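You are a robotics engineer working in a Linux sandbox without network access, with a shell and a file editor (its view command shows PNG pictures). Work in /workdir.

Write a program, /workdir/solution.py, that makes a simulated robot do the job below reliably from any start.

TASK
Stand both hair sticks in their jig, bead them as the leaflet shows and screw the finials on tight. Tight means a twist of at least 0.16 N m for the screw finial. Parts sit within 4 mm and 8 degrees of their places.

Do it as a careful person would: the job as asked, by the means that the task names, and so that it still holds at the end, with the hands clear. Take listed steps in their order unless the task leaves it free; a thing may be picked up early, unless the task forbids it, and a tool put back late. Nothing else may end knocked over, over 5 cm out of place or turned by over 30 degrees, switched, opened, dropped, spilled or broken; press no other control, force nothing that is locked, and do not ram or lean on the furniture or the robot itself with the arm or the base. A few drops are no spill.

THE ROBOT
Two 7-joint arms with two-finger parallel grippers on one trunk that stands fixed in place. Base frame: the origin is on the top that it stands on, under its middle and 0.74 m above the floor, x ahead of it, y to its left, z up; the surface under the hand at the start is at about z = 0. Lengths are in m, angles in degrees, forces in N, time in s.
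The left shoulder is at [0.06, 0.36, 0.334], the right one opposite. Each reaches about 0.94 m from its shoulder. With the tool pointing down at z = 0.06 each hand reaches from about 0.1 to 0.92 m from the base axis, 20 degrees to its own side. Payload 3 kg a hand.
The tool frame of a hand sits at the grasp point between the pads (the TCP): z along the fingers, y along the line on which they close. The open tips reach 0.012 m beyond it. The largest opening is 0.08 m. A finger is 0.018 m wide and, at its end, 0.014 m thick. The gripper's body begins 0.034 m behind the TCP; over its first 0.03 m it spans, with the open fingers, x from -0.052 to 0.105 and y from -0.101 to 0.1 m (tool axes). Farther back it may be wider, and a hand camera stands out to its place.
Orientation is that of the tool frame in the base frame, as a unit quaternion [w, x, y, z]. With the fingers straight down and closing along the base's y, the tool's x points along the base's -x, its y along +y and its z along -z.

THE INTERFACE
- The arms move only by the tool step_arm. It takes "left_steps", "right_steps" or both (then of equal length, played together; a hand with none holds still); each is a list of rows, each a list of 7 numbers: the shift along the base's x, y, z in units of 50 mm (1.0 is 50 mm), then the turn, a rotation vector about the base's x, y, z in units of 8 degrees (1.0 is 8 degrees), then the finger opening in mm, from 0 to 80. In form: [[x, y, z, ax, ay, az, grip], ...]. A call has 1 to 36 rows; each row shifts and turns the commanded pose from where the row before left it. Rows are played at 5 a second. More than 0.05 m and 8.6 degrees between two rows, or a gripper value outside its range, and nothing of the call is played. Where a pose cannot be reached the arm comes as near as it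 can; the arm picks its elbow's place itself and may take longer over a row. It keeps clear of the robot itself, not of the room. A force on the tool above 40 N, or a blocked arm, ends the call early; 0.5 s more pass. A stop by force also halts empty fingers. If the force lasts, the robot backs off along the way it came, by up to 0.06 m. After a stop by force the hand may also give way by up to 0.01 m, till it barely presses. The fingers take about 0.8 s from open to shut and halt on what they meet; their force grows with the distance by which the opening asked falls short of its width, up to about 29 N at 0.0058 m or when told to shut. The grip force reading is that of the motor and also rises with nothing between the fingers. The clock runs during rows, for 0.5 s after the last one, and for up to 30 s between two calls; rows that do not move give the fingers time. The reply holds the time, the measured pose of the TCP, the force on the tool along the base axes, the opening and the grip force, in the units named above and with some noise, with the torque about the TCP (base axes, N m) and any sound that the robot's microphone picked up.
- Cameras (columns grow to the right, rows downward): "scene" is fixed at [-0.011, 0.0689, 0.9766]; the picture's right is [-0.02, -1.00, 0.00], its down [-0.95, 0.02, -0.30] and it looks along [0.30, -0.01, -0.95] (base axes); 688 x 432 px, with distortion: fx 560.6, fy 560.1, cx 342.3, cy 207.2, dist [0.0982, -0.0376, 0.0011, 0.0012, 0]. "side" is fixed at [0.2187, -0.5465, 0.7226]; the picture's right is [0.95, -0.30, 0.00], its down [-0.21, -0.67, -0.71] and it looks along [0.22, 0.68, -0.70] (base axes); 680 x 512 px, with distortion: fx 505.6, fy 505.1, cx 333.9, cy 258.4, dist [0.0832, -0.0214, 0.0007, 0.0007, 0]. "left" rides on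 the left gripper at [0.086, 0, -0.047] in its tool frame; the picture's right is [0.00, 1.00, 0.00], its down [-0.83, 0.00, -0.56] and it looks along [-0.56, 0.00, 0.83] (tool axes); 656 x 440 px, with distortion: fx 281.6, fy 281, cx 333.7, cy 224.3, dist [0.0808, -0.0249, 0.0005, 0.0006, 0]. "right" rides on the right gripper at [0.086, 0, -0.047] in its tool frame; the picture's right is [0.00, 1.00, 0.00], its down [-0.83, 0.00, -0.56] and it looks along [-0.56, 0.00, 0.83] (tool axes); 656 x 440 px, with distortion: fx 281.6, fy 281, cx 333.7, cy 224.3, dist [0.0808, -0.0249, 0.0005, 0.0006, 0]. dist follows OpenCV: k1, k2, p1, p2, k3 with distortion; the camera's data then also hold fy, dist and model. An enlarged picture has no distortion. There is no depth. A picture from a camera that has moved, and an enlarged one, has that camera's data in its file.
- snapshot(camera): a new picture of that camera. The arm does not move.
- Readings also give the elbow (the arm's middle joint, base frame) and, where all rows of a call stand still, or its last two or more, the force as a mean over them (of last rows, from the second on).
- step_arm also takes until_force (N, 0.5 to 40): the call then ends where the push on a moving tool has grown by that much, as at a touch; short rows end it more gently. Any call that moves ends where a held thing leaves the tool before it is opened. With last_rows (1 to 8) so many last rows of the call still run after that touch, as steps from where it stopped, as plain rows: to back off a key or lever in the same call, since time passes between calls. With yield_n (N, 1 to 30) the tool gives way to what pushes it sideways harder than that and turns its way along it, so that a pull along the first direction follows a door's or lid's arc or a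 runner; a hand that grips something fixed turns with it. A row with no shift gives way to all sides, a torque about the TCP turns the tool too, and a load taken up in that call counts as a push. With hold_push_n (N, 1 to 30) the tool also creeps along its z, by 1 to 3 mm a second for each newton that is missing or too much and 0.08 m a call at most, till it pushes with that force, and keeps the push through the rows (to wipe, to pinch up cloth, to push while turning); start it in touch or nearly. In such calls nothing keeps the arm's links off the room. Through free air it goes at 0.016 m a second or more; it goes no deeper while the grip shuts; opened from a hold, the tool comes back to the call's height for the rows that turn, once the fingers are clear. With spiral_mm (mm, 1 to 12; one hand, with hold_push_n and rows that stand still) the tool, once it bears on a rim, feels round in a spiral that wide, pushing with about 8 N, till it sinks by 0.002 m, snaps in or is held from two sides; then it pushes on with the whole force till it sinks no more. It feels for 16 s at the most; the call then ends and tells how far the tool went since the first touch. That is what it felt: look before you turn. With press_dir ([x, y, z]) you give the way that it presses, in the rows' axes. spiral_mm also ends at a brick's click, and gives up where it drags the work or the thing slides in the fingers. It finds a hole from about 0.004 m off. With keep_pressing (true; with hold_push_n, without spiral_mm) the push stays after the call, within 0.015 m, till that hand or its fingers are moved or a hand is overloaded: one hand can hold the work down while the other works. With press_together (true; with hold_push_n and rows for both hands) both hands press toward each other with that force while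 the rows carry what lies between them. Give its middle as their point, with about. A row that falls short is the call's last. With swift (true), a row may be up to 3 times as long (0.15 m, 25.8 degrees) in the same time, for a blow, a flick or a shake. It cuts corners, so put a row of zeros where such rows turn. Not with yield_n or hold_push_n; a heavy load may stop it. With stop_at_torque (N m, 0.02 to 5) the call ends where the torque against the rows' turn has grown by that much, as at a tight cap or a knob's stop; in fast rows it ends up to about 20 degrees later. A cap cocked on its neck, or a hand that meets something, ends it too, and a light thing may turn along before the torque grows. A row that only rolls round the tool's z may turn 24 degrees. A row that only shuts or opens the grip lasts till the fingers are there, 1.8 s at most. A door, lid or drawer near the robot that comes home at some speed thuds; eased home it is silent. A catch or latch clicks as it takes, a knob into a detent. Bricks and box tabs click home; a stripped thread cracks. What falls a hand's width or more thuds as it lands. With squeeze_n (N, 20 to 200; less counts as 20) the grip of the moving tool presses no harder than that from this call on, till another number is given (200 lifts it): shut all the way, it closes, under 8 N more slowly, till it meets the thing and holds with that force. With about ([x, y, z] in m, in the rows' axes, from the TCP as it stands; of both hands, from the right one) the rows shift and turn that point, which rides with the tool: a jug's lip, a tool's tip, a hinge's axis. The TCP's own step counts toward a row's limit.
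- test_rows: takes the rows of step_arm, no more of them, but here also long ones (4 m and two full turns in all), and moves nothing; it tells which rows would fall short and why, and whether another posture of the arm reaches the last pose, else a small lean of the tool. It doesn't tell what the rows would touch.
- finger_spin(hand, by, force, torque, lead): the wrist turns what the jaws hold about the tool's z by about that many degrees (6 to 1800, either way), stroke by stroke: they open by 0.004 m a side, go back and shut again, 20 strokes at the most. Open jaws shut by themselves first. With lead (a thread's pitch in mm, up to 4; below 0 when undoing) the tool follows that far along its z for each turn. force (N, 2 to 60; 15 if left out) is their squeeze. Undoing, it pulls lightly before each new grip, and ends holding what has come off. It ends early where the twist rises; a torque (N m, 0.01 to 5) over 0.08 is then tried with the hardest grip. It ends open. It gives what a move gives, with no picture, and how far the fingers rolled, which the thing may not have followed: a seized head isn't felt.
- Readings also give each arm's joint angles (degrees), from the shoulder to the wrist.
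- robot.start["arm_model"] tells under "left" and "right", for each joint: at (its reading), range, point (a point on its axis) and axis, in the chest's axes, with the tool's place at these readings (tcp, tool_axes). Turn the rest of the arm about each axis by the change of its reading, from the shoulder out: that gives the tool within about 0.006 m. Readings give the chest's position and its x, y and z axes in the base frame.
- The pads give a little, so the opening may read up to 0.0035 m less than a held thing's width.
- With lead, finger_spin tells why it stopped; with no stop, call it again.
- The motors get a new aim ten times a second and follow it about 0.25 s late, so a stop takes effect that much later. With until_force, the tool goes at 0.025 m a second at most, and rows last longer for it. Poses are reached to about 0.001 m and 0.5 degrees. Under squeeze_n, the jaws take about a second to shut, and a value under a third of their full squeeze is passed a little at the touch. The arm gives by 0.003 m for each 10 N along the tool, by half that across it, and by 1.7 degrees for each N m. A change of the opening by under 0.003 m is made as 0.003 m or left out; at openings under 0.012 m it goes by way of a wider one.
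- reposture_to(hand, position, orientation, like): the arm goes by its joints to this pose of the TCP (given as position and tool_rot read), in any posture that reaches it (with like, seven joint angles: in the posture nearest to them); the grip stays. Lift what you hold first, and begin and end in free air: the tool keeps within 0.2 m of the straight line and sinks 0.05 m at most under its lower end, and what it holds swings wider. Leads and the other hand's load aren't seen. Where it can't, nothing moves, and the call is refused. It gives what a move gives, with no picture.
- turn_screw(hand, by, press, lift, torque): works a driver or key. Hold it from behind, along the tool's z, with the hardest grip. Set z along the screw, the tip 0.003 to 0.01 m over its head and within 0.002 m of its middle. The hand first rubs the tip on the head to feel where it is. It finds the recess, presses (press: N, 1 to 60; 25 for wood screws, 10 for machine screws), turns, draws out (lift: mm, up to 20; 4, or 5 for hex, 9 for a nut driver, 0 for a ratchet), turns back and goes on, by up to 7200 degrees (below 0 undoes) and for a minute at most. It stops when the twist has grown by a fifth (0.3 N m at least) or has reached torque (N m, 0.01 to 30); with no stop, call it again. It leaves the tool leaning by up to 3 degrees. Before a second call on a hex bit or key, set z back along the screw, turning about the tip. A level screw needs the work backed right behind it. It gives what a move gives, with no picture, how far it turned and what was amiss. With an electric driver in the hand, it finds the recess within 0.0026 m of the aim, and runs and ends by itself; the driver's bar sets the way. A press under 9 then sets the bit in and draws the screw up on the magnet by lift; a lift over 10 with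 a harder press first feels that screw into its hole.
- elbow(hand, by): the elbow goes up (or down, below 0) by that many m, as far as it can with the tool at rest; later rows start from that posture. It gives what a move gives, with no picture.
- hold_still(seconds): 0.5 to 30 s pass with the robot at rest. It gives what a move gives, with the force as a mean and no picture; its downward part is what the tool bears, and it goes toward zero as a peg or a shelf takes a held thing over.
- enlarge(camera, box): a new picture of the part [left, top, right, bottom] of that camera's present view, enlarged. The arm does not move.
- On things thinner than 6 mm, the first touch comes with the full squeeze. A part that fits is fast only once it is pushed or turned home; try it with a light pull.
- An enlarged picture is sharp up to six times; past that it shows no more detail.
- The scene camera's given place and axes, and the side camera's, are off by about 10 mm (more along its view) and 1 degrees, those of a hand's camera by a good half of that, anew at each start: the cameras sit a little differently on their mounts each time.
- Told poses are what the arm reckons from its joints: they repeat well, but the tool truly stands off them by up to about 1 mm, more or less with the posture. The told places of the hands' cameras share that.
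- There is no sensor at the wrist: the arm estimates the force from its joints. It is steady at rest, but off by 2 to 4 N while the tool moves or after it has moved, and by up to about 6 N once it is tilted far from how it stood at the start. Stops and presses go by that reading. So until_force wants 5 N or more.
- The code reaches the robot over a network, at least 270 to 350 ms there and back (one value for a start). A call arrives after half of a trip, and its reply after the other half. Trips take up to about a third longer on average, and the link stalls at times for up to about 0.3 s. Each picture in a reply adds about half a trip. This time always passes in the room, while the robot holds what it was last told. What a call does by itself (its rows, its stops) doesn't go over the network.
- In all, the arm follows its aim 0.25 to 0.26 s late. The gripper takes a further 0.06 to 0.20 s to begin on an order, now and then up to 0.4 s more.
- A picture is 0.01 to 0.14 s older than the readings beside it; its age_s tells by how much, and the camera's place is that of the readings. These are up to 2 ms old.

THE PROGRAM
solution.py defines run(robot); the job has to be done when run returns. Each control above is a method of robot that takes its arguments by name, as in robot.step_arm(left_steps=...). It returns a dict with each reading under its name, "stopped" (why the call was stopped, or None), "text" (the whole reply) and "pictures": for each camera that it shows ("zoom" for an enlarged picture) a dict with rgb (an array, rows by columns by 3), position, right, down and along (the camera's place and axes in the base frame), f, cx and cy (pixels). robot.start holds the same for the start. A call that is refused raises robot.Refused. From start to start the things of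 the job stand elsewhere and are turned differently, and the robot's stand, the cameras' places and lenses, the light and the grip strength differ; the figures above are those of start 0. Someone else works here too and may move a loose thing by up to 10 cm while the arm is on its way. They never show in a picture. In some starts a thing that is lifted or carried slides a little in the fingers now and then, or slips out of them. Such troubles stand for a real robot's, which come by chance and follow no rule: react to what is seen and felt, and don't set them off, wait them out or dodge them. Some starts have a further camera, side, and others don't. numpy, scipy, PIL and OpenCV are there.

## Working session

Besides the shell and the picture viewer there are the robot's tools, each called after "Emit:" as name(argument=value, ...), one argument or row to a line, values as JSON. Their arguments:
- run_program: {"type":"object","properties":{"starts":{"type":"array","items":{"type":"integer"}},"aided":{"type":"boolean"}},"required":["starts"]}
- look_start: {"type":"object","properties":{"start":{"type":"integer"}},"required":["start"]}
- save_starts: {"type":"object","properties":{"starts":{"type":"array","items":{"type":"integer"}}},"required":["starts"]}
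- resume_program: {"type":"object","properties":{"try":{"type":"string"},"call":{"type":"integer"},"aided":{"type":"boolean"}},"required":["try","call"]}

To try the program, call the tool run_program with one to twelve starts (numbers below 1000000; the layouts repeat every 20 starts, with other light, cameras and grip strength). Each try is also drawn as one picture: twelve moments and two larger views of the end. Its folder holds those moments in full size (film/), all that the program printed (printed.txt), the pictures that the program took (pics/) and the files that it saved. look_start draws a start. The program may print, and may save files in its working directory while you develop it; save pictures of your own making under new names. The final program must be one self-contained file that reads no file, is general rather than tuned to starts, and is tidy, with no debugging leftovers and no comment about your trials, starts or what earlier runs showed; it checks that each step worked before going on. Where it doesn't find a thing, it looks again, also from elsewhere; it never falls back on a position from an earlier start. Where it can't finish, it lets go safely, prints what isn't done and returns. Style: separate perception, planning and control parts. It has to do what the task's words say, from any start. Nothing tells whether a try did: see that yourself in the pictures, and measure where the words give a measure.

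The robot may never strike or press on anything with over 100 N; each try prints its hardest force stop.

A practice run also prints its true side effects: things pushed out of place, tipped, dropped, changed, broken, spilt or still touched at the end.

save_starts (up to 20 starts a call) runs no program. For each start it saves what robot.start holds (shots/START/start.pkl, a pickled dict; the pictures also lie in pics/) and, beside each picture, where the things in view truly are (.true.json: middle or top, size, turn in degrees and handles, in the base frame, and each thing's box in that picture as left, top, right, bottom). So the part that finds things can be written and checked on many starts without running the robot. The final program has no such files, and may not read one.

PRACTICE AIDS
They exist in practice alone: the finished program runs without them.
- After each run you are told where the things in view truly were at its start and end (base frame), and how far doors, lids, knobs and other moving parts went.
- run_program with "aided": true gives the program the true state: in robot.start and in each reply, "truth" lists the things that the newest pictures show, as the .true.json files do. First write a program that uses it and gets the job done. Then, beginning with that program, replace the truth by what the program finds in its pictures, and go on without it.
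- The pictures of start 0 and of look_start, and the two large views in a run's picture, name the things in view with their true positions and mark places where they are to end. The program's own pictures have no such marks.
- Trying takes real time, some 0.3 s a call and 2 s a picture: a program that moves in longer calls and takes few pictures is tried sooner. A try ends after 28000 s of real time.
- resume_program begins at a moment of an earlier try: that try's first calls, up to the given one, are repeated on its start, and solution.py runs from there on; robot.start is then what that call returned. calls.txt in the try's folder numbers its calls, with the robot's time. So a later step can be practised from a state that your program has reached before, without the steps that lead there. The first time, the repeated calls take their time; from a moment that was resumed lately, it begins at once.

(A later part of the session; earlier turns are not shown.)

```bash
cd /workdir && cat src/a_head.py src/b_geometry.py src/c_kit.py src/d_view.py src/e_search.py
```

```text
"""Stand two hair sticks in their jig, bead them as the leaflet shows and screw the finials on."""
import copy
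import itertools
from dataclasses import dataclass
from functools import cached_property, partial

import cv2
import numpy as np
from scipy.spatial.distance import cdist
from scipy.spatial.transform import Rotation

SIDES = ("left", "right")
OTHER = {"left": "right", "right": "left"}


# ======================================================================================
# Geometry
# ======================================================================================

EX, EY, UP = np.eye(3)
ORIGIN = np.zeros(3)
MM = 0.001


def unit(v):
    v = np.asarray(v, float)
    return v / np.linalg.norm(v, axis=-1, keepdims=True)


def turn(axis, degrees):
    return Rotation.from_rotvec(unit(axis) * np.radians(degrees)).as_matrix()


def rotvec(rot):
    return Rotation.from_matrix(rot).as_rotvec()


def angle_between(a, b):
    return float(np.degrees(np.arccos(np.clip(unit(a) @ unit(b), -1, 1))))


def turn_onto(a, b):
    """The smallest rotation that takes direction a to direction b."""
    axis = np.cross(unit(a), unit(b))
    return turn(axis, angle_between(a, b)) if np.linalg.norm(axis) > 1e-9 else np.eye(3)


def wrap(degrees, period=360.0):
    return (degrees + period / 2) % period - period / 2


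class Pose:
    """A rigid transform; `a @ b` chains two poses, `a(points)` moves points."""

    def __init__(self, p=(0, 0, 0), rot=None):
        self.p = np.array(p, float)
        self.rot = np.eye(3) if rot is None else np.array(rot, float)

    @staticmethod
    def flat(x, y, yaw, z=0.0):
        return Pose((x, y, z), turn(UP, yaw))

    @staticmethod
    def small(twist):
        """From a shift in mm and a rotation vector in degrees."""
        twist = np.asarray(twist, float)
        return Pose(twist[:3] * MM, Rotation.from_rotvec(np.radians(twist[3:])).as_matrix())

    def __matmul__(self, other):
        return Pose(self.p + self.rot @ other.p, self.rot @ other.rot)

    def __call__(self, points):
        return np.asarray(points, float) @ self.rot.T + self.p

    def inverse(self):
        return Pose(-self.rot.T @ self.p, self.rot.T)

    def shifted(self, step):
        return Pose(self.p + step, self.rot)

    def turned(self, rot, about=None):
        about = self.p if about is None else about
        return Pose(about + rot @ (self.p - about), rot @ self.rot)

    def toward(self, other, share):
        spin = Rotation.from_rotvec(share * rotvec(other.rot @ self.rot.T)).as_matrix()
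        return Pose(self.p + share * (other.p - self.p), spin @ self.rot)

    def gap(self, other):
        """Distance in m and angle in degrees to another pose."""
        return (float(np.linalg.norm(other.p - self.p)),
                float(np.degrees(np.linalg.norm(rotvec(other.rot @ self.rot.T)))))

    @property
    def twist(self):
        """The shift in mm and the rotation vector in degrees."""
        return np.r_[self.p / MM, np.degrees(rotvec(self.rot))]

    @property
    def x(self):
        return self.rot[:, 0]

    @property
    def y(self):
        return self.rot[:, 1]

    @property
    def z(self):
        return self.rot[:, 2]

    @property
    def yaw(self):
        return float(np.degrees(np.arctan2(self.rot[1, 0], self.rot[0, 0])))


def orthonormal(columns):
    u, _, vt = np.linalg.svd(np.array(columns, float).T)
    return u @ vt


# ======================================================================================
# The kit: sizes of its parts and the order that the leaflet gives
# ======================================================================================

# Jig frame: origin in the middle of its top, x along the block toward the robot's left.
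JIG_LENGTH, JIG_WIDTH, JIG_HEIGHT = 150 * MM, 56 * MM, 66 * MM
SLOT_PITCH, SLOT_DEPTH = 80 * MM, 55 * MM
SLOTS = {"right": Pose(-EX * SLOT_PITCH / 2), "left": Pose(EX * SLOT_PITCH / 2)}

# Bead board frame: y along its longer side.
BOARD_WIDTH, BOARD_LENGTH, BOARD_HEIGHT = 150 * MM, 190 * MM, 12 * MM
PEG_HEIGHT, PIN_HEIGHT = 20 * MM, 25 * MM
PEGS = np.array([(x, y, 0) for x in (-50, 0, 50) for y in (-72, -24, 24, 72)]) * MM + UP * PEG_HEIGHT

# Stick rest frame: x along the sticks, toward their rods.
REST_LENGTH, REST_WIDTH, REST_HEIGHT = 150 * MM, 100 * MM, 8 * MM
RAILS, RAIL_WIDTH, RAIL_HEIGHT = (-56 * MM, 24 * MM), 10 * MM, 22 * MM

# Stick frame: z from the blade's tip to the rod's end, x across the blade's width.
STICK_LENGTH, COLLAR_TOP = 184 * MM, 115 * MM
STICK_MIDDLE = UP * STICK_LENGTH / 2
THREAD_PITCH, TIGHT = 0.7 * MM, 0.16

# Leaflet frame: origin in the middle of its front foot line, x to the reader's right.
LEAFLET_WIDTH, LEAFLET_DEPTH, LEAFLET_HEIGHT, LEAFLET_LEAN = 0.42, 0.195, 0.265, 30.0

# Height and width of each kind of part; its frame has z along the bore, from its foot.
PART_SIZES = {"round bead": (15 * MM, 18 * MM), "barrel bead": (16 * MM, 15 * MM),
              "spacer bead": (8 * MM, 16 * MM), "finial": (20 * MM, 19 * MM)}

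# Log red over green and log blue over green.
COLOURS = {"red": (1.1, 0.0), "teal": (-0.9, 0.0), "purple": (0.33, 0.64), "white": (0.07, -0.09),
           "yellow": (0.22, -1.25), "gold": (0.28, -0.85), "wood": (0.24, -0.38)}


@dataclass(frozen=True)
class Part:
    colour: str
    kind: str

    def __str__(self):
        return f"{self.colour} {self.kind}"

    @property
    def height(self):
        return PART_SIZES[self.kind][0]

    @property
    def width(self):
        return PART_SIZES[self.kind][1]

    @property
    def middle(self):
        return UP * (8 * MM if self.kind == "finial" else self.height / 2)


FINIAL = Part("gold", "finial")

# The leaflet's steps 3 to 7: which stick gets which bead, from the collar up.
BEADING = [("right", Part("red", "round bead")), ("left", Part("gold", "spacer bead")),
           ("right", Part("yellow", "barrel bead")), ("left", Part("teal", "round bead")),
           ("right", Part("white", "barrel bead")), ("left", Part("white", "barrel bead")),
           ("right", Part("purple", "round bead")), ("left", Part("red", "round bead")),
           ("left", Part("gold", "spacer bead"))]
PARTS = list(dict.fromkeys([part for _, part in BEADING] + [FINIAL]))


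# ======================================================================================
# Perception: pictures
# ======================================================================================

class View:
    """A picture with its lens and the pose of its camera (x right, y down, z along).

    A hand camera's view also has the tool's pose, and boxes in the tool's frame that hide things.
    """

    def __init__(self, picture):
        self.rgb = np.asarray(picture["rgb"])
        self.height, self.width = self.rgb.shape[:2]
        self.pose = Pose(picture["position"],
                         orthonormal([picture["right"], picture["down"], picture["along"]]))
        self.tool, self.boxes = Pose(), np.zeros((0, 2, 3))
        self.f = np.array([picture["f"], picture.get("fy", picture["f"])], float)
        self.centre = np.array([picture["cx"], picture["cy"]], float)
        self.dist = np.array(picture.get("dist", np.zeros(5)), float)
        self.smooth = cv2.GaussianBlur(self.rgb.astype(np.float32), (0, 0), 0.8)

    def from_tool(self):
        """The same view with the tool's frame as its world."""
        view = copy.copy(self)
        view.pose, view.tool = self.tool.inverse() @ self.pose, Pose()
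        return view

    @cached_property
    def logs(self):
        """Log colours, balanced on the grey of the table."""
        logs = np.log(self.smooth + 8)
        tint = (logs - logs[..., 1:2])[::4, ::4].reshape(-1, 3)
        grey = tint[abs(tint).max(1) < 0.18]
        return logs - (np.median(grey, 0) if len(grey) > 0.05 * len(tint) else 0)

    @cached_property
    def light(self):
        return np.ascontiguousarray(self.logs[..., 1])

    @cached_property
    def chroma(self):
        """Log red over green and log blue over green."""
        return np.ascontiguousarray(self.logs[..., ::2] - self.logs[..., 1:2])

    @cached_property
    def warm(self):
        red, blue = self.chroma.transpose(2, 0, 1)
        return np.clip((red - blue - 0.18) / 0.2, 0, 1)

    @cached_property
    def unlike_wood(self):
        return np.clip(np.linalg.norm(self.chroma - np.float32(COLOURS["wood"]), axis=-1) / 0.5, 0, 1)

    @cached_property
    def brown(self):
        """Warm and darker than its surroundings, as a stick's blade is."""
        around = cv2.GaussianBlur(self.light, (0, 0), 8)
        return self.warm * np.clip((around - self.light) / 0.4, 0, 1)

    def slopes(self, blur):
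        """The products xx, xy and yy of the colours' slopes, at a blur given in pixels."""
        blur = max(blur, 1.0)
        soft = cv2.GaussianBlur(self.smooth, (0, 0), blur)
        dx, dy = (cv2.Sobel(soft, -1, *order) * (blur / 3.2) for order in ((1, 0), (0, 1)))
        return np.float32(np.stack([(dx * dx).sum(-1), (dx * dy).sum(-1), (dy * dy).sum(-1)], -1))

    def hides(self, points):
        """Which points lie behind the hand."""
        eye, local = self.tool.inverse()(self.pose.p), self.tool.inverse()(points)
        cuts = (self.boxes - eye) / (local - eye + 1e-12)[:, None, None]
        enter, leave = cuts.min(2).max(-1), cuts.max(2).min(-1)
        return ((enter < leave) & (enter < 1) & (leave > 0)).any(-1)

    def project(self, points):
        local = self.pose.inverse()(points)
        depth = np.maximum(local[..., 2], 1e-4)
        x, y = local[..., 0] / depth, local[..., 1] / depth
        k1, k2, p1, p2, k3 = self.dist
        r2 = np.minimum(x * x + y * y, 2.5)
        radial = 1 + r2 * (k1 + r2 * (k2 + r2 * k3))
        bent = np.stack([x * radial + 2 * p1 * x * y + p2 * (r2 + 2 * x * x),
                         y * radial + p1 * (r2 + 2 * y * y) + 2 * p2 * x * y], -1)
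        return bent * self.f + self.centre

    def rays(self, pixels):
        pixels = np.asarray(pixels, float)
        plain = ((pixels - self.centre) / self.f).reshape(-1, 1, 2)
        plain = cv2.undistortPoints(plain, np.eye(3), self.dist).reshape(pixels.shape)
        return unit(np.concatenate([plain, np.ones(plain.shape[:-1] + (1,))], -1) @ self.pose.rot.T)

    def at_height(self, pixels, z):
        rays = self.rays(pixels)
        return self.pose.p + rays * ((z - self.pose.p[2]) / rays[..., 2:])

    def inside(self, pixels, margin=0):
        return ((pixels[..., 0] >= margin) & (pixels[..., 0] <= self.width - 1 - margin)
                & (pixels[..., 1] >= margin) & (pixels[..., 1] <= self.height - 1 - margin))

    def scale(self, point):
        """Pixels per metre at a point."""
        return self.f[0] / max(float((np.asarray(point) - self.pose.p) @ self.pose.z), 1e-3)


def sample(image, pixels):
    """Bilinear values of an image at an array of pixel positions."""
    flat = np.asarray(pixels, np.float32).reshape(-1, 2)
    pad = -len(flat) % 1024
    grid = np.concatenate([flat, np.zeros((pad, 2), np.float32)]).reshape(-1, 1024, 2)
    values = cv2.remap(image, grid, None, cv2.INTER_LINEAR, borderMode=cv2.BORDER_REPLICATE)
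    values = values.reshape((-1,) + image.shape[2:])[:len(flat)]
    return values.reshape(pixels.shape[:-1] + image.shape[2:])


# ======================================================================================
# Perception: searching a picture for the larger things
# ======================================================================================

def area_points(length, width, z, step=14 * MM):
    xs = np.linspace(-length / 2, length / 2, int(length / step) + 1)
    ys = np.linspace(-width / 2, width / 2, int(width / step) + 1)
    return np.array([(x, y, z) for x in xs for y in ys])


def border_points(length, width, z, step=14 * MM):
    points = area_points(length, width, z, step)
    return points[(abs(points[:, 0]) > length / 2 - 1e-6) | (abs(points[:, 1]) > width / 2 - 1e-6)]


class Probe:
    """Reads a view's colour cues at the points of a thing, for many flat poses at once."""

    def __init__(self, view, poses):
        self.view = view
        self.poses = poses

    def read(self, image, points):
        x, y, yaw = self.poses.T[:, :, None]
        c, s = np.cos(np.radians(yaw)), np.sin(np.radians(yaw))
        px, py, pz = np.asarray(points).T
        world = np.stack([x + c * px - s * py, y + s * px + c * py, 0 * x + pz], -1)
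        pixels = self.view.project(world)
        return sample(image, pixels) * self.view.inside(pixels)

    def warm(self, points):
        return self.read(self.view.warm, points)

    def darker(self, points, *neighbours):
        """0 to 1 for each point: how much darker it is than all its neighbours."""
        around = np.min([self.read(self.view.light, beside) for beside in neighbours], 0)
        here = self.read(self.view.light, points)
        return np.clip((around - here) / 0.4, 0, 1) * (here > 0)

    def plate(self, length, width, height):
        """-1 to 1: wood inside the outline of a block and none round it."""
        inner = np.concatenate([area_points(length - 8 * MM, width - 8 * MM, height),
                                border_points(length - 8 * MM, width - 8 * MM, height)])
        outer = border_points(length + 12 * MM, width + 12 * MM, 0.0)
        round_it = np.minimum(self.warm(outer), self.warm(outer + UP * height))
        return self.warm(inner).mean(-1) - round_it.mean(-1)


def jig_score(probe):
    slots = np.array([(side * SLOT_PITCH / 2, 0, JIG_HEIGHT) for side in (-1, 1)])
    dark = probe.darker(slots, *(slots + 11 * MM * way for way in (EX, -EX, EY, -EY)))
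    return 0.7 * probe.plate(JIG_LENGTH, JIG_WIDTH, JIG_HEIGHT) + 0.3 * dark.mean(-1)


def board_score(probe):
    beads = np.sort(probe.read(probe.view.unlike_wood, PEGS + 7 * MM * UP), -1)[:, -3:]
    return 0.85 * probe.plate(BOARD_WIDTH, BOARD_LENGTH, BOARD_HEIGHT) + 0.15 * beads.mean(-1)


def rest_score(probe):
    blades = np.array([(x, y, 26) for x in range(-66, 30, 12) for y in (-25, 25)]) * MM
    dark = probe.darker(blades, blades + 12 * MM * EY, blades - 12 * MM * EY)
    return 0.7 * probe.plate(REST_LENGTH, REST_WIDTH, REST_HEIGHT) + 0.3 * dark.mean(-1)


def stick_score(probe):
    """The pose is that of the blade's middle, with x toward the rod."""
    def line(first, last):
        return np.array([(x, 0, 15) for x in range(first, last + 1, 8)]) * MM

    blade, beside = line(-48, 48), 10 * MM * EY
    dark = probe.darker(blade, blade + beside, blade - beside) * probe.warm(blade)
    beyond = np.r_[line(-76, -66), line(68, 78)]
    ends = 1 - probe.darker(beyond, beyond + beside, beyond - beside) * probe.read(probe.view.brown, beyond)
    return 0.75 * dark.mean(-1) + 0.15 * ends.mean(-1) + 0.1 * probe.warm(line(60, 124)).mean(-1)


def on_leaflet(marks):
    """Points of the leaflet's frame from places on its sheet (mm right of the middle, mm up)."""
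    across, up = np.array(marks, float).T * MM
    lean = np.radians(LEAFLET_LEAN)
    return np.stack([across, up * np.sin(lean), 6 * MM + up * np.cos(lean)], -1)


def leaflet_score(probe):
    drawings = on_leaflet([(140, 65), (157, 65), (175, 65), (-133, 128), (-56, 125), (24, 125), (-83, 34)])
    blank = on_leaflet([(157, 35), (157, 95), (80, 15), (80, 120), (-55, 70), (-110, 70), (0, 70)])
    foot = [(x, 0) for x in range(-190, 191, 38)]
    edge = probe.darker(on_leaflet(np.add(foot, (0, -9))), on_leaflet(np.add(foot, (0, 12))))
    return 0.7 * (probe.warm(drawings).mean(-1) - probe.warm(blank).mean(-1)) + 0.3 * edge.mean(-1)


@dataclass
class Search:
    """How to search for a thing: `anchor` is a point of it that shows in the view's `cue`."""
    score: object
    anchor: np.ndarray
    yaws: range
    least: float
    cue: str = "warm"
    step: float = 10 * MM


SEARCHES = {"jig": Search(jig_score, UP * JIG_HEIGHT, range(0, 180, 12), 0.8),
            "board": Search(board_score, UP * BOARD_HEIGHT, range(0, 180, 12), 0.8),
            "rest": Search(rest_score, UP * REST_HEIGHT, range(0, 180, 12), 0.8),
            "stick": Search(stick_score, UP * 15 * MM, range(0, 180, 4), 0.6, "brown", 3 * MM),
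            "leaflet": Search(leaflet_score, on_leaflet([(157, 65)])[0], range(-126, -53, 2), 0.72)}


def search(view, name, near=None, radius=0.15):
    """Where a view shows the named thing: (score, pose) pairs, the best first."""
    how = SEARCHES[name]
    score = how.score
    spots = area_points(0.9, 2.0, how.anchor[2], how.step) + (0.3, 0.1, 0)
    pixels = view.project(spots)
    spots = spots[view.inside(pixels) & (sample(getattr(view, how.cue), pixels) > 0.5)]
    poses = np.concatenate([np.c_[(spots - turn(UP, yaw) @ how.anchor)[:, :2], np.full(len(spots), yaw)]
                            for yaw in how.yaws])
    if near is not None:
        poses = poses[np.linalg.norm(poses[:, :2] - near[:2], axis=1) < radius]
    if not len(poses):
        return []
    scores = np.concatenate([score(Probe(view, part)) for part in np.array_split(poses, len(poses) // 4000 + 1)])
    steps = np.array(list(itertools.product(range(-2, 3), repeat=3)), float)
    found = []
    for _ in range(5):
        seed = poses[np.argmax(scores)]
        scores[np.linalg.norm(poses[:, :2] - seed[:2], axis=1) < 0.03] = -1
        best = np.array([seed, seed + (0, 0, 180)])
        for size in (4.0, 2.0, 1.0):
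            tried = (best[:, None] + steps * (size * MM, size * MM, size)).reshape(-1, 3)
            values = score(Probe(view, tried))
            best = tried[np.argsort(-values)[:4]]
        pose = Pose.flat(*best[0])
        if values.max() > how.least and all(pose.gap(other)[0] > 0.02 for _, other in found):
            found.append((float(values.max()), pose))
    return sorted(found, key=lambda pair: -pair[0])
```

```bash
cd /workdir && cat src/f_fit.py src/g_shapes.py src/ga_eye.py src/gb_find.py
```

```text
# ======================================================================================
# Perception: fitting the outline of a known shape to the edges in pictures
# ======================================================================================

@dataclass
class Fit:
    """A shape's pose, and the share of its outline that lies on edges."""
    pose: Pose
    support: float


def outline_in(view, shape, pose):
    """The points and tangents (shape frame) of the part of a shape's outline that a view shows."""
    points, tangents = shape.outline(pose.inverse()(view.pose.p))
    placed = pose(points)
    shown = view.inside(view.project(placed), 4) & ~view.hides(placed)
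    return points[shown], tangents[shown]


def pixels_and_normals(view, points, tangents):
    pixels = view.project(points)
    along = view.project(points + 1e-4 * tangents) - pixels
    return pixels, unit(along[..., ::-1] * (1, -1) + 1e-9)


def nearest_edges(view, pixels, normals, reach):
    """For each pixel: how far along its normal a clear edge lies, and whether there is one."""
    step = 0.5
    offsets = np.arange(-reach - 1, reach + 1 + step / 2, step)
    lines = pixels[:, None] + offsets[:, None] * normals[:, None]
    along = (normals[:, ::-1] * (1, -1))[:, None]
    colours = np.mean([sample(view.smooth, lines + shift * along) for shift in (-1.5, 0, 1.5)], 0)
    slope = np.linalg.norm(colours[:, 2:] - colours[:, :-2], axis=-1) / (2 * step)
    before, here, after = slope[:, :-2], slope[:, 1:-1], slope[:, 2:]
    offsets = offsets[2:-2]
    peaks = here * ((here > before) & (here >= after))
    pick = np.arange(len(pixels)), np.argmax(peaks * np.exp(-0.5 * (offsets / reach) ** 2), 1)
    bend = np.minimum(before[pick] - 2 * here[pick] + after[pick], -1e-6)
    return offsets[pick[1]] + step * np.clip(0.5 * (before[pick] - after[pick]) / bend, -1, 1), peaks[pick] > 3.0


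def nudged(pose, twist, pivot):
    """A pose moved along and turned about its own axes, which pass through the pivot."""
    move = Pose.small(twist)
    return pose @ move.shifted(pivot - move.rot @ pivot)


def fit_outline(sightings, guess, spread, pivot=ORIGIN, reaches=(8, 5, 3, 2)):
    """Moves a shape till its outline lies on the edges of all views.

    `sightings` pairs each view with the shape as it shows there. `spread` tells how far the pose
    may be from the guess: mm along and degrees about the shape's own axes.
    """
    stiffness = np.diag(1 / np.maximum(spread, 1e-3) ** 2)
    twist = np.zeros(6)
    support = 0.0
    for reach in reaches:
        pose = nudged(guess, twist, pivot)
        matches, count = [], 0
        for view, shape in sightings:
            points, tangents = outline_in(view, shape, pose)
            if len(points):
                pixels, normals = pixels_and_normals(view, pose(points), tangents @ pose.rot.T)
                offsets, clear = nearest_edges(view, pixels, normals, reach)
                matches.append((view, points[clear], (pixels + offsets[:, None] * normals)[clear], normals[clear]))
                count += len(points)
        if sum(len(match[1]) for match in matches) < 8:
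            return Fit(guess, 0.0)

        def misses(tried):
            moved = nudged(guess, tried, pivot)
            return np.concatenate([((view.project(moved(points)) - edges) * normals).sum(1)
                                   for view, points, edges, normals in matches])

        for _ in range(3):
            now = misses(twist)
            jacobian = np.stack([(misses(twist + 1e-3 * axis) - now) / 1e-3 for axis in np.eye(6)], 1)
            weighted = jacobian.T / (1 + (now / max(0.5, reach / 4)) ** 2)
            twist = twist - np.linalg.solve(weighted @ jacobian + stiffness, weighted @ now + stiffness @ twist)
        support = np.sum(abs(misses(twist)) < 1.2) / count
    return Fit(nudged(guess, twist, pivot), float(support))


def grid(*spans):
    """All twists (mm, degrees) on a grid; each span is (axis, half range, step)."""
    axes = [np.linspace(-half, half, 2 * int(np.ceil(half / step)) + 1) for _, half, step in spans]
    twists = np.zeros((int(np.prod([len(axis) for axis in axes])), 6))
    twists[:, [span[0] for span in spans]] = np.stack(np.meshgrid(*axes), -1).reshape(len(twists), -1)
    return twists


def scan(sightings, guess, twists, blur, pivot=ORIGIN):
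    """The pose, among small moves of the guess, whose outline meets the most edges."""
    rots = guess.rot @ Rotation.from_rotvec(np.radians(twists[:, 3:])).as_matrix()
    places = guess(twists[:, :3] * MM + pivot) - rots @ pivot
    scores = np.zeros(len(twists))
    for view, shape in sightings:
        points, tangents = outline_in(view, shape, guess)
        if not len(points):
            continue
        every = len(points) // 160 + 1
        points, tangents = points[::every], tangents[::every]
        slopes = view.slopes(blur * MM * view.scale(guess(points.mean(0))))
        for part in np.array_split(np.arange(len(twists)), len(twists) // 3000 + 1):
            moved = points @ rots[part].transpose(0, 2, 1) + places[part, None]
            pixels, normals = pixels_and_normals(view, moved, tangents @ rots[part].transpose(0, 2, 1))
            xx, xy, yy = np.moveaxis(sample(slopes, pixels), -1, 0)
            across = xx * normals[..., 0] ** 2 + 2 * xy * normals[..., 0] * normals[..., 1] + yy * normals[..., 1] ** 2
            clear = np.sqrt(np.maximum(across, 0)) - np.sqrt(np.maximum(xx + yy - across, 0))
            scores[part] += (np.maximum(clear, 0) / (abs(clear) + 20) * view.inside(pixels)).sum(1)
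    return nudged(guess, twists[np.argmax(scores)], pivot)


# ======================================================================================
# Perception: the shapes that are fitted
# ======================================================================================

class Wire:
    """Straight edges, given in mm by their two ends, that show from wherever they are looked at."""

    def __init__(self, edges, step=0.8):
        points, tangents = [], []
        for first, last in np.array(edges, float):
            count = int(np.linalg.norm(last - first) / step) + 1
            points += list(np.linspace(first, last, 2 * count + 1)[1::2] * MM)
            tangents += [unit(last - first)] * count
        self.points, self.tangents = np.array(points), np.array(tangents)

    def outline(self, eye):
        return self.points, self.tangents


class Solid:
    """A body made of convex pieces, each given in mm by points on its surface."""

    def __init__(self, *pieces, step=1.0, wire=None):
        self.pieces = [np.array(piece, float) * MM for piece in pieces]
        self.step, self.wire = step * MM, wire

    def outline(self, eye):
        facing = turn_onto(np.concatenate(self.pieces).mean(0) - eye, UP)

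        def flattened(points):
            local = (points - eye) @ facing.T
            return np.float32(1000 * local[:, :2] / np.maximum(local[:, 2:], 1e-3))

        loops = [piece[cv2.convexHull(flattened(piece), returnPoints=False)[:, 0]] for piece in self.pieces]
        found = [self.wire.outline(eye)] if self.wire else []
        for loop in loops:
            sides = np.roll(loop, -1, 0) - loop
            lengths = np.linalg.norm(sides, axis=1)
            marks = np.arange(self.step / 2, lengths.sum(), self.step)
            side = np.searchsorted(np.cumsum(lengths), marks)
            tangents = unit(sides[side])
            points = loop[side] + tangents * (marks - np.cumsum(lengths)[side] + lengths[side])[:, None]
            free = np.ones(len(points), bool)
            for other in loops:
                if other is not loop:
                    border = flattened(other)
                    free &= [cv2.pointPolygonTest(border, tuple(map(float, spot)), True) < -2
                             for spot in flattened(points)]
            found.append((points[free], tangents[free]))
        return tuple(np.concatenate(column) for column in zip(*found))


def turned(profile, sides=72):
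    """Points on a surface of revolution, from (height, radius) pairs."""
    angles = np.linspace(0, 2 * np.pi, sides, endpoint=False)
    return [(radius * np.cos(a), radius * np.sin(a), z) for z, radius in profile for a in angles]


# The edges of a finger's dark pad that the hand camera sees; y counts outward from its face.
PAD_EDGES = np.array([[(6.67, 1.05, 10.23), (7.29, 8.02, 9.93)], [(8.80, 9.44, -5.46), (8.69, 9.51, 6.53)],
                      [(-8.75, 1.00, -6.48), (-8.81, 7.01, -6.60)], [(-8.85, 0.06, -5.84), (-8.76, -0.03, -0.54)],
                      [(-8.92, 0.04, 5.00), (-8.70, 0.04, 7.49)], [(-6.04, 0.08, 10.93), (-3.07, 0.06, 11.19)]])


def pads(opening, fingers=(-1, 1)):
    """The pads in the tool's frame, at an opening in mm."""
    return Wire(np.concatenate([(PAD_EDGES + (0, opening / 2, 0)) * (1, finger, 1) for finger in fingers]))


def hand_boxes(opening):
    """Corners (tool frame) of boxes round the parts of the hand that can hide things from its camera."""
    half = opening / 2
    finger = [((-9, half + 0.5, -7), (9, half + 15, 11.5)), ((-10.5, half + 7, -40), (10.5, half + 27, -6))]
    boxes = [np.array(box) * (1, side, 1) for box in finger for side in (-1, 1)]
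    return np.array(boxes + [((-31, -100, -90), (31, 100, -38))]) * MM


def ring(height, radius, sides=36):
    corners = np.array(turned([(height, radius)], sides))
    return list(zip(corners, np.roll(corners, -1, 0)))


def rectangle(x, length, width, z, corner=0.0):
    """The four sides of a level rectangle, each cut short by `corner` at its ends."""
    a, b = length / 2, width / 2
    return ([[(x - a + corner, y, z), (x + a - corner, y, z)] for y in (-b, b)]
            + [[(x + end, corner - b, z), (x + end, b - corner, z)] for end in (-a, a)])


def blade_section(height, width):
    corner = np.array([(np.cos(a), np.sin(a)) for a in np.radians([0, 30, 60, 90])]) * 0.6
    return [(i * (width / 2 - 0.6 + x), j * (1.9 + y), height) for x, y in corner for i in (-1, 1) for j in (-1, 1)]


def bead_shape(height, waist, end, round_sides=False):
    """A bead standing on its foot: radius at its waist and at its ends, and the rims of its top."""
    levels = np.linspace(-1, 1, 21)
    radii = np.sqrt(waist ** 2 - (levels * height / 2) ** 2) if round_sides else waist - (waist - end) * levels ** 2
    rims = ring(height, 3.46) + ([] if round_sides else ring(height, end))
    return Solid(turned(zip((levels + 1) * height / 2, radii)), step=0.5, wire=Wire(rims))


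def rod_shape(length):
    """The free end of a rod, from its tip down."""
    return Solid(turned([(-length / MM, 2.0), (-1.2, 2.0), (0, 1.0)], 32), step=0.3, wire=Wire(ring(0, 1.0, 18)))


BLADE = blade_section(0, 3.0) + blade_section(14, 7.8) + blade_section(109, 7.8)
COLLAR = turned([(109, 4.5), (112, 5.75), (115, 6.0)], 48)
ROD = turned([(115, 2.0), (182.8, 2.0), (184, 1.0)], 32)
STICK_SHAPE = Solid(BLADE, COLLAR, ROD)
STOOD_SHAPE = Solid(blade_section(56, 7.8) + blade_section(109, 7.8), COLLAR, ROD)
BLADE_SHAPE = Solid(BLADE, COLLAR, step=0.7)
JIG_SHAPE = Wire(rectangle(0, 149.55, 55.7, 0, 3) + rectangle(-40, 9.37, 6.3, 0, 1) + rectangle(40, 9.37, 6.3, 0, 1), 1.5)
SLOT_SHAPE = Wire(rectangle(0, 9.37, 6.3, 0, 1), 0.3)
PART_SHAPES = {"round bead": bead_shape(15, 8.98, 4.97, round_sides=True),
               "barrel bead": bead_shape(16.1, 7.5, 6.0),
               "spacer bead": bead_shape(8.1, 7.98, 6.2),
               "finial": Solid(turned([(0, 6.5), (3, 9.5), (13, 9.5), (19, 5.0)], 12), step=0.5,
                               wire=Wire(ring(19, 5.0, 12)))}


# ======================================================================================
# Perception: a hand's camera
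# ======================================================================================

TOLD_MOUNT = Pose((0.0858, 0, -0.0474), turn(EY, -34.22) @ turn(UP, 90))


class Eye:
    """Takes a hand camera's pictures and places them by where the camera truly sits on the hand."""

    def __init__(self, robot, hand):
        self.robot, self.hand = robot, hand
        self.lens = View(robot.start["pictures"][hand.side])
        self.offset = self.lens.pose.p - (hand.pose @ TOLD_MOUNT).p
        self.mount = TOLD_MOUNT
        self.calibrated = False

    def placed(self, picture):
        view = View(picture)
        view.tool = view.pose.shifted(-self.offset) @ TOLD_MOUNT.inverse()
        view.pose = view.tool @ self.mount
        view.boxes = hand_boxes(self.hand.opening)
        return view

    def look(self):
        return self.placed(self.robot.snapshot(camera=self.hand.side)["pictures"][self.hand.side])

    def zoom(self, points, margin=0.0):
        """An enlarged picture that holds the given points and a margin round them."""
        self.lens.pose = self.hand.pose @ self.mount
        corners = np.array(list(itertools.product((-margin, margin), repeat=3)))
        pixels = self.lens.project((np.atleast_2d(points)[:, None] + corners).reshape(-1, 3))
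        size = np.array([self.lens.width, self.lens.height], float)
        pixels = np.clip(pixels, 0, size)
        half = size * np.clip((np.ptp(pixels, axis=0) / size).max(), 1 / 6, 1) / 2
        middle = np.clip((pixels.min(0) + pixels.max(0)) / 2, half, size - half)
        box = [int(round(v)) for v in (*(middle - half), *(middle + half))]
        return self.placed(self.robot.enlarge(camera=self.hand.side, box=box)["pictures"]["zoom"])

    def sight_pads(self, view, fingers):
        view = view.from_tool()
        view.boxes = view.boxes[:0]
        return view, pads(min(self.hand.opening, 80.0), fingers)

    def find_pads(self):
        """Roughly places the camera on the hand, by both pads in one picture."""
        self.mount = TOLD_MOUNT
        sightings = [self.sight_pads(self.zoom(self.hand.pose(pads(self.hand.opening).points), 14 * MM), (-1, 1))]
        rough = scan(sightings, Pose(), grid((0, 16, 1.3), (1, 16, 1.3), (2, 16, 1.3)), blur=0.7)
        fit = fit_outline(sightings, rough, (3, 3, 3, 0.3, 0.3, 0.3), reaches=(5, 3, 2))
        self.mount = fit.pose.inverse() @ self.mount

    def study_pads(self):
        """A close picture of each pad."""
        return [self.sight_pads(self.zoom(self.hand.pose(pads(self.hand.opening, [finger]).points), 4 * MM), [finger])
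                for finger in (-1, 1)]

    def settle_mount(self, sightings):
        """Finely places the camera on the hand, by close pictures of the pads at several openings."""
        fit = fit_outline(sightings, Pose(), (3, 3, 3, 1.5, 1.5, 1.5), reaches=(14, 9, 5, 3, 2))
        self.mount = fit.pose.inverse() @ self.mount
        self.calibrated = fit.support > 0.8
        return fit


# ======================================================================================
# Perception: finding the kit's things in close pictures
# ======================================================================================

FIXED = 0.01


def find(views, shape, guess, spans, blur, spread, pivot=ORIGIN, **options):
    """Scans the surroundings of a guess for a shape, then fits it."""
    sightings = [(view, shape) for view in views]
    return fit_outline(sightings, scan(sightings, guess, grid(*spans), blur, pivot), spread, pivot, **options)


def find_jig(views, guess):
    rough = scan([(views[0], JIG_SHAPE)], guess, grid((0, 27, 1.5), (1, 27, 1.5), (5, 4, 1)), 0.8)
    return fit_outline([(view, JIG_SHAPE) for view in views], rough, (5, 5, 3, FIXED, FIXED, 3))


def stick_ends(stick):
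    return stick(np.array([ORIGIN, UP * STICK_LENGTH]))


def laid_stick(flat):
    """The stick's pose from the flat pose that the search gives for its blade."""
    return flat @ Pose((-55 * MM, 0, 15 * MM), np.array([EY, UP, EX]).T)


def find_lying_stick(views, flat):
    """A stick that lies about level, on its blade's face or on its edge, in two views."""
    sightings = [(view, STICK_SHAPE) for view in views]
    fits = []
    for guess in (laid_stick(flat), laid_stick(flat @ Pose.flat(0, 0, 180))):
        rough = scan(sightings, guess, grid((0, 8, 2), (1, 20, 4), (2, 9, 3), (3, 12, 4), (4, 2, 1)), 1.3, STICK_MIDDLE)
        for roll in (0, 90):
            rolled = rough @ Pose.flat(0, 0, roll)
            fits.append(fit_outline(sightings, rolled, (4, 4, 4, 4, 4, FIXED), STICK_MIDDLE, reaches=(8, 6, 4, 3, 2)))
    return max(fits, key=lambda fit: fit.support)


def find_hanging_stick(wide, close, guess, pivot):
    """A stick in the other hand's fingers, which hold it at the pivot."""
    spans = (3, 14, 0.7), (4, 14, 0.7), (2, 10, 2.5)
    rough = find(wide, BLADE_SHAPE, guess, spans, 1.5, (4, 4, 4, 2, 2, FIXED), pivot).pose
    return fit_outline([(view, BLADE_SHAPE) for view in wide + close], rough, (2, 2, 2, 1, 1, 3), reaches=(6, 4, 3, 2))


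def find_slot(wide, close, jig, slot):
    """The mouth of one slot, by the whole jig and then by its own rim."""
    whole = find(wide, JIG_SHAPE, jig, ((0, 3, 1), (1, 3, 1), (2, 2, 1)), 0.6, (2, 2, 2, FIXED, FIXED, 0.5))
    sightings = [(view, SLOT_SHAPE) for view in close]
    rim = fit_outline(sightings, whole.pose @ slot, (0.3, 0.3, 0.1, FIXED, FIXED, FIXED), reaches=(4, 3, 2))
    return Fit(rim.pose, whole.support)


def find_rod_tip(views, guess, bare):
    """The tip of a standing stick, of whose rod the given length is bare."""
    shape = rod_shape(min(bare - 1.5 * MM, 25 * MM))
    spans = (0, 5, 0.4), (1, 5, 0.4), (2, 2, 0.5)
    fit = find(views, shape, guess, spans, 0.25, (2, 2, 1, 1, 1, FIXED), reaches=(6, 4, 3, 2))
    return Fit(Pose(fit.pose.p), fit.support)


def colour_miss(view, part, pose):
    """How far the colour within a part's outline is from that part's own."""
    rim = pose(outline_in(view, PART_SHAPES[part.kind], pose)[0])
    middle = pose(part.middle)
    rim = rim[np.linalg.norm(view.project(rim) - view.project(middle), axis=1) > 0.35 * part.width * view.scale(middle)]
    if not len(rim):
        return np.inf
    seen = np.median(sample(view.chroma, view.project(np.r_[middle + 0.8 * (rim - middle), middle + 0.6 * (rim - middle)])), 0)
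    return float(np.linalg.norm((seen - COLOURS[part.colour]) / (0.25 + 0.25 * np.abs(COLOURS[part.colour]))))


def find_part(views, part, guess, shifts, tilts=(0, 0), blur=0.3):
    """A part near its guessed pose; `shifts` (mm) and `tilts` (degrees) tell how near, by its axes.

    The support is zero where the colour is another.
    """
    spans = [(axis, half, 1.4 * blur) for axis, half in enumerate(shifts) if half > 1]
    spans += [(3 + axis, half, 4) for axis, half in enumerate(tilts) if half > 4]
    spread = [*np.clip(shifts, 0.1, 2), *np.clip(tilts, FIXED, 5), FIXED]
    fit = find(views, PART_SHAPES[part.kind], guess, spans, blur, spread, part.middle)
    if part is FINIAL:
        fit = find(views, PART_SHAPES[part.kind], fit.pose, [(5, 15, 2)], blur / 2, spread[:5] + [3], part.middle)
    return fit if colour_miss(views[0], part, fit.pose) < 1 else Fit(fit.pose, 0.0)


def identify(view, foot):
    """The part that stands upright about here and its fit, or None."""
    likely = [part for part in PARTS if colour_miss(view, part, foot) < 1.5]
    fits = [(part, find_part([view], part, foot, (3.5, 3.5, 0.3), blur=0.4)) for part in likely]
    fits = [(part, fit) for part, fit in fits if fit.support > 0.55]
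    return max(fits, key=lambda pair: pair[1].support - 0.1 * colour_miss(view, pair[0], pair[1].pose), default=None)


def find_held_part(view, part, expected):
    """A part between the fingers, in the tool's frame. It is taken as not turned unless it plainly is."""
    view = view.from_tool()
    across = turn_onto(expected.y * np.sign(expected.y[1] + 1e-9), EY)
    guess = nudged(expected, np.zeros(6), part.middle).turned(across, expected(part.middle))
    guess = guess.shifted(-EY * guess(part.middle)[1])
    steady = find_part([view], part, guess, (2.5, 1.0, 2.5))
    loose = find_part([view], part, guess, (7, 1.0, 7), (3, 32), blur=0.5)
    turned_far = angle_between(loose.pose.z, steady.pose.z) > 3 and loose.support > steady.support + 0.04
    return loose if turned_far or loose.support > steady.support + 0.15 else steady
```

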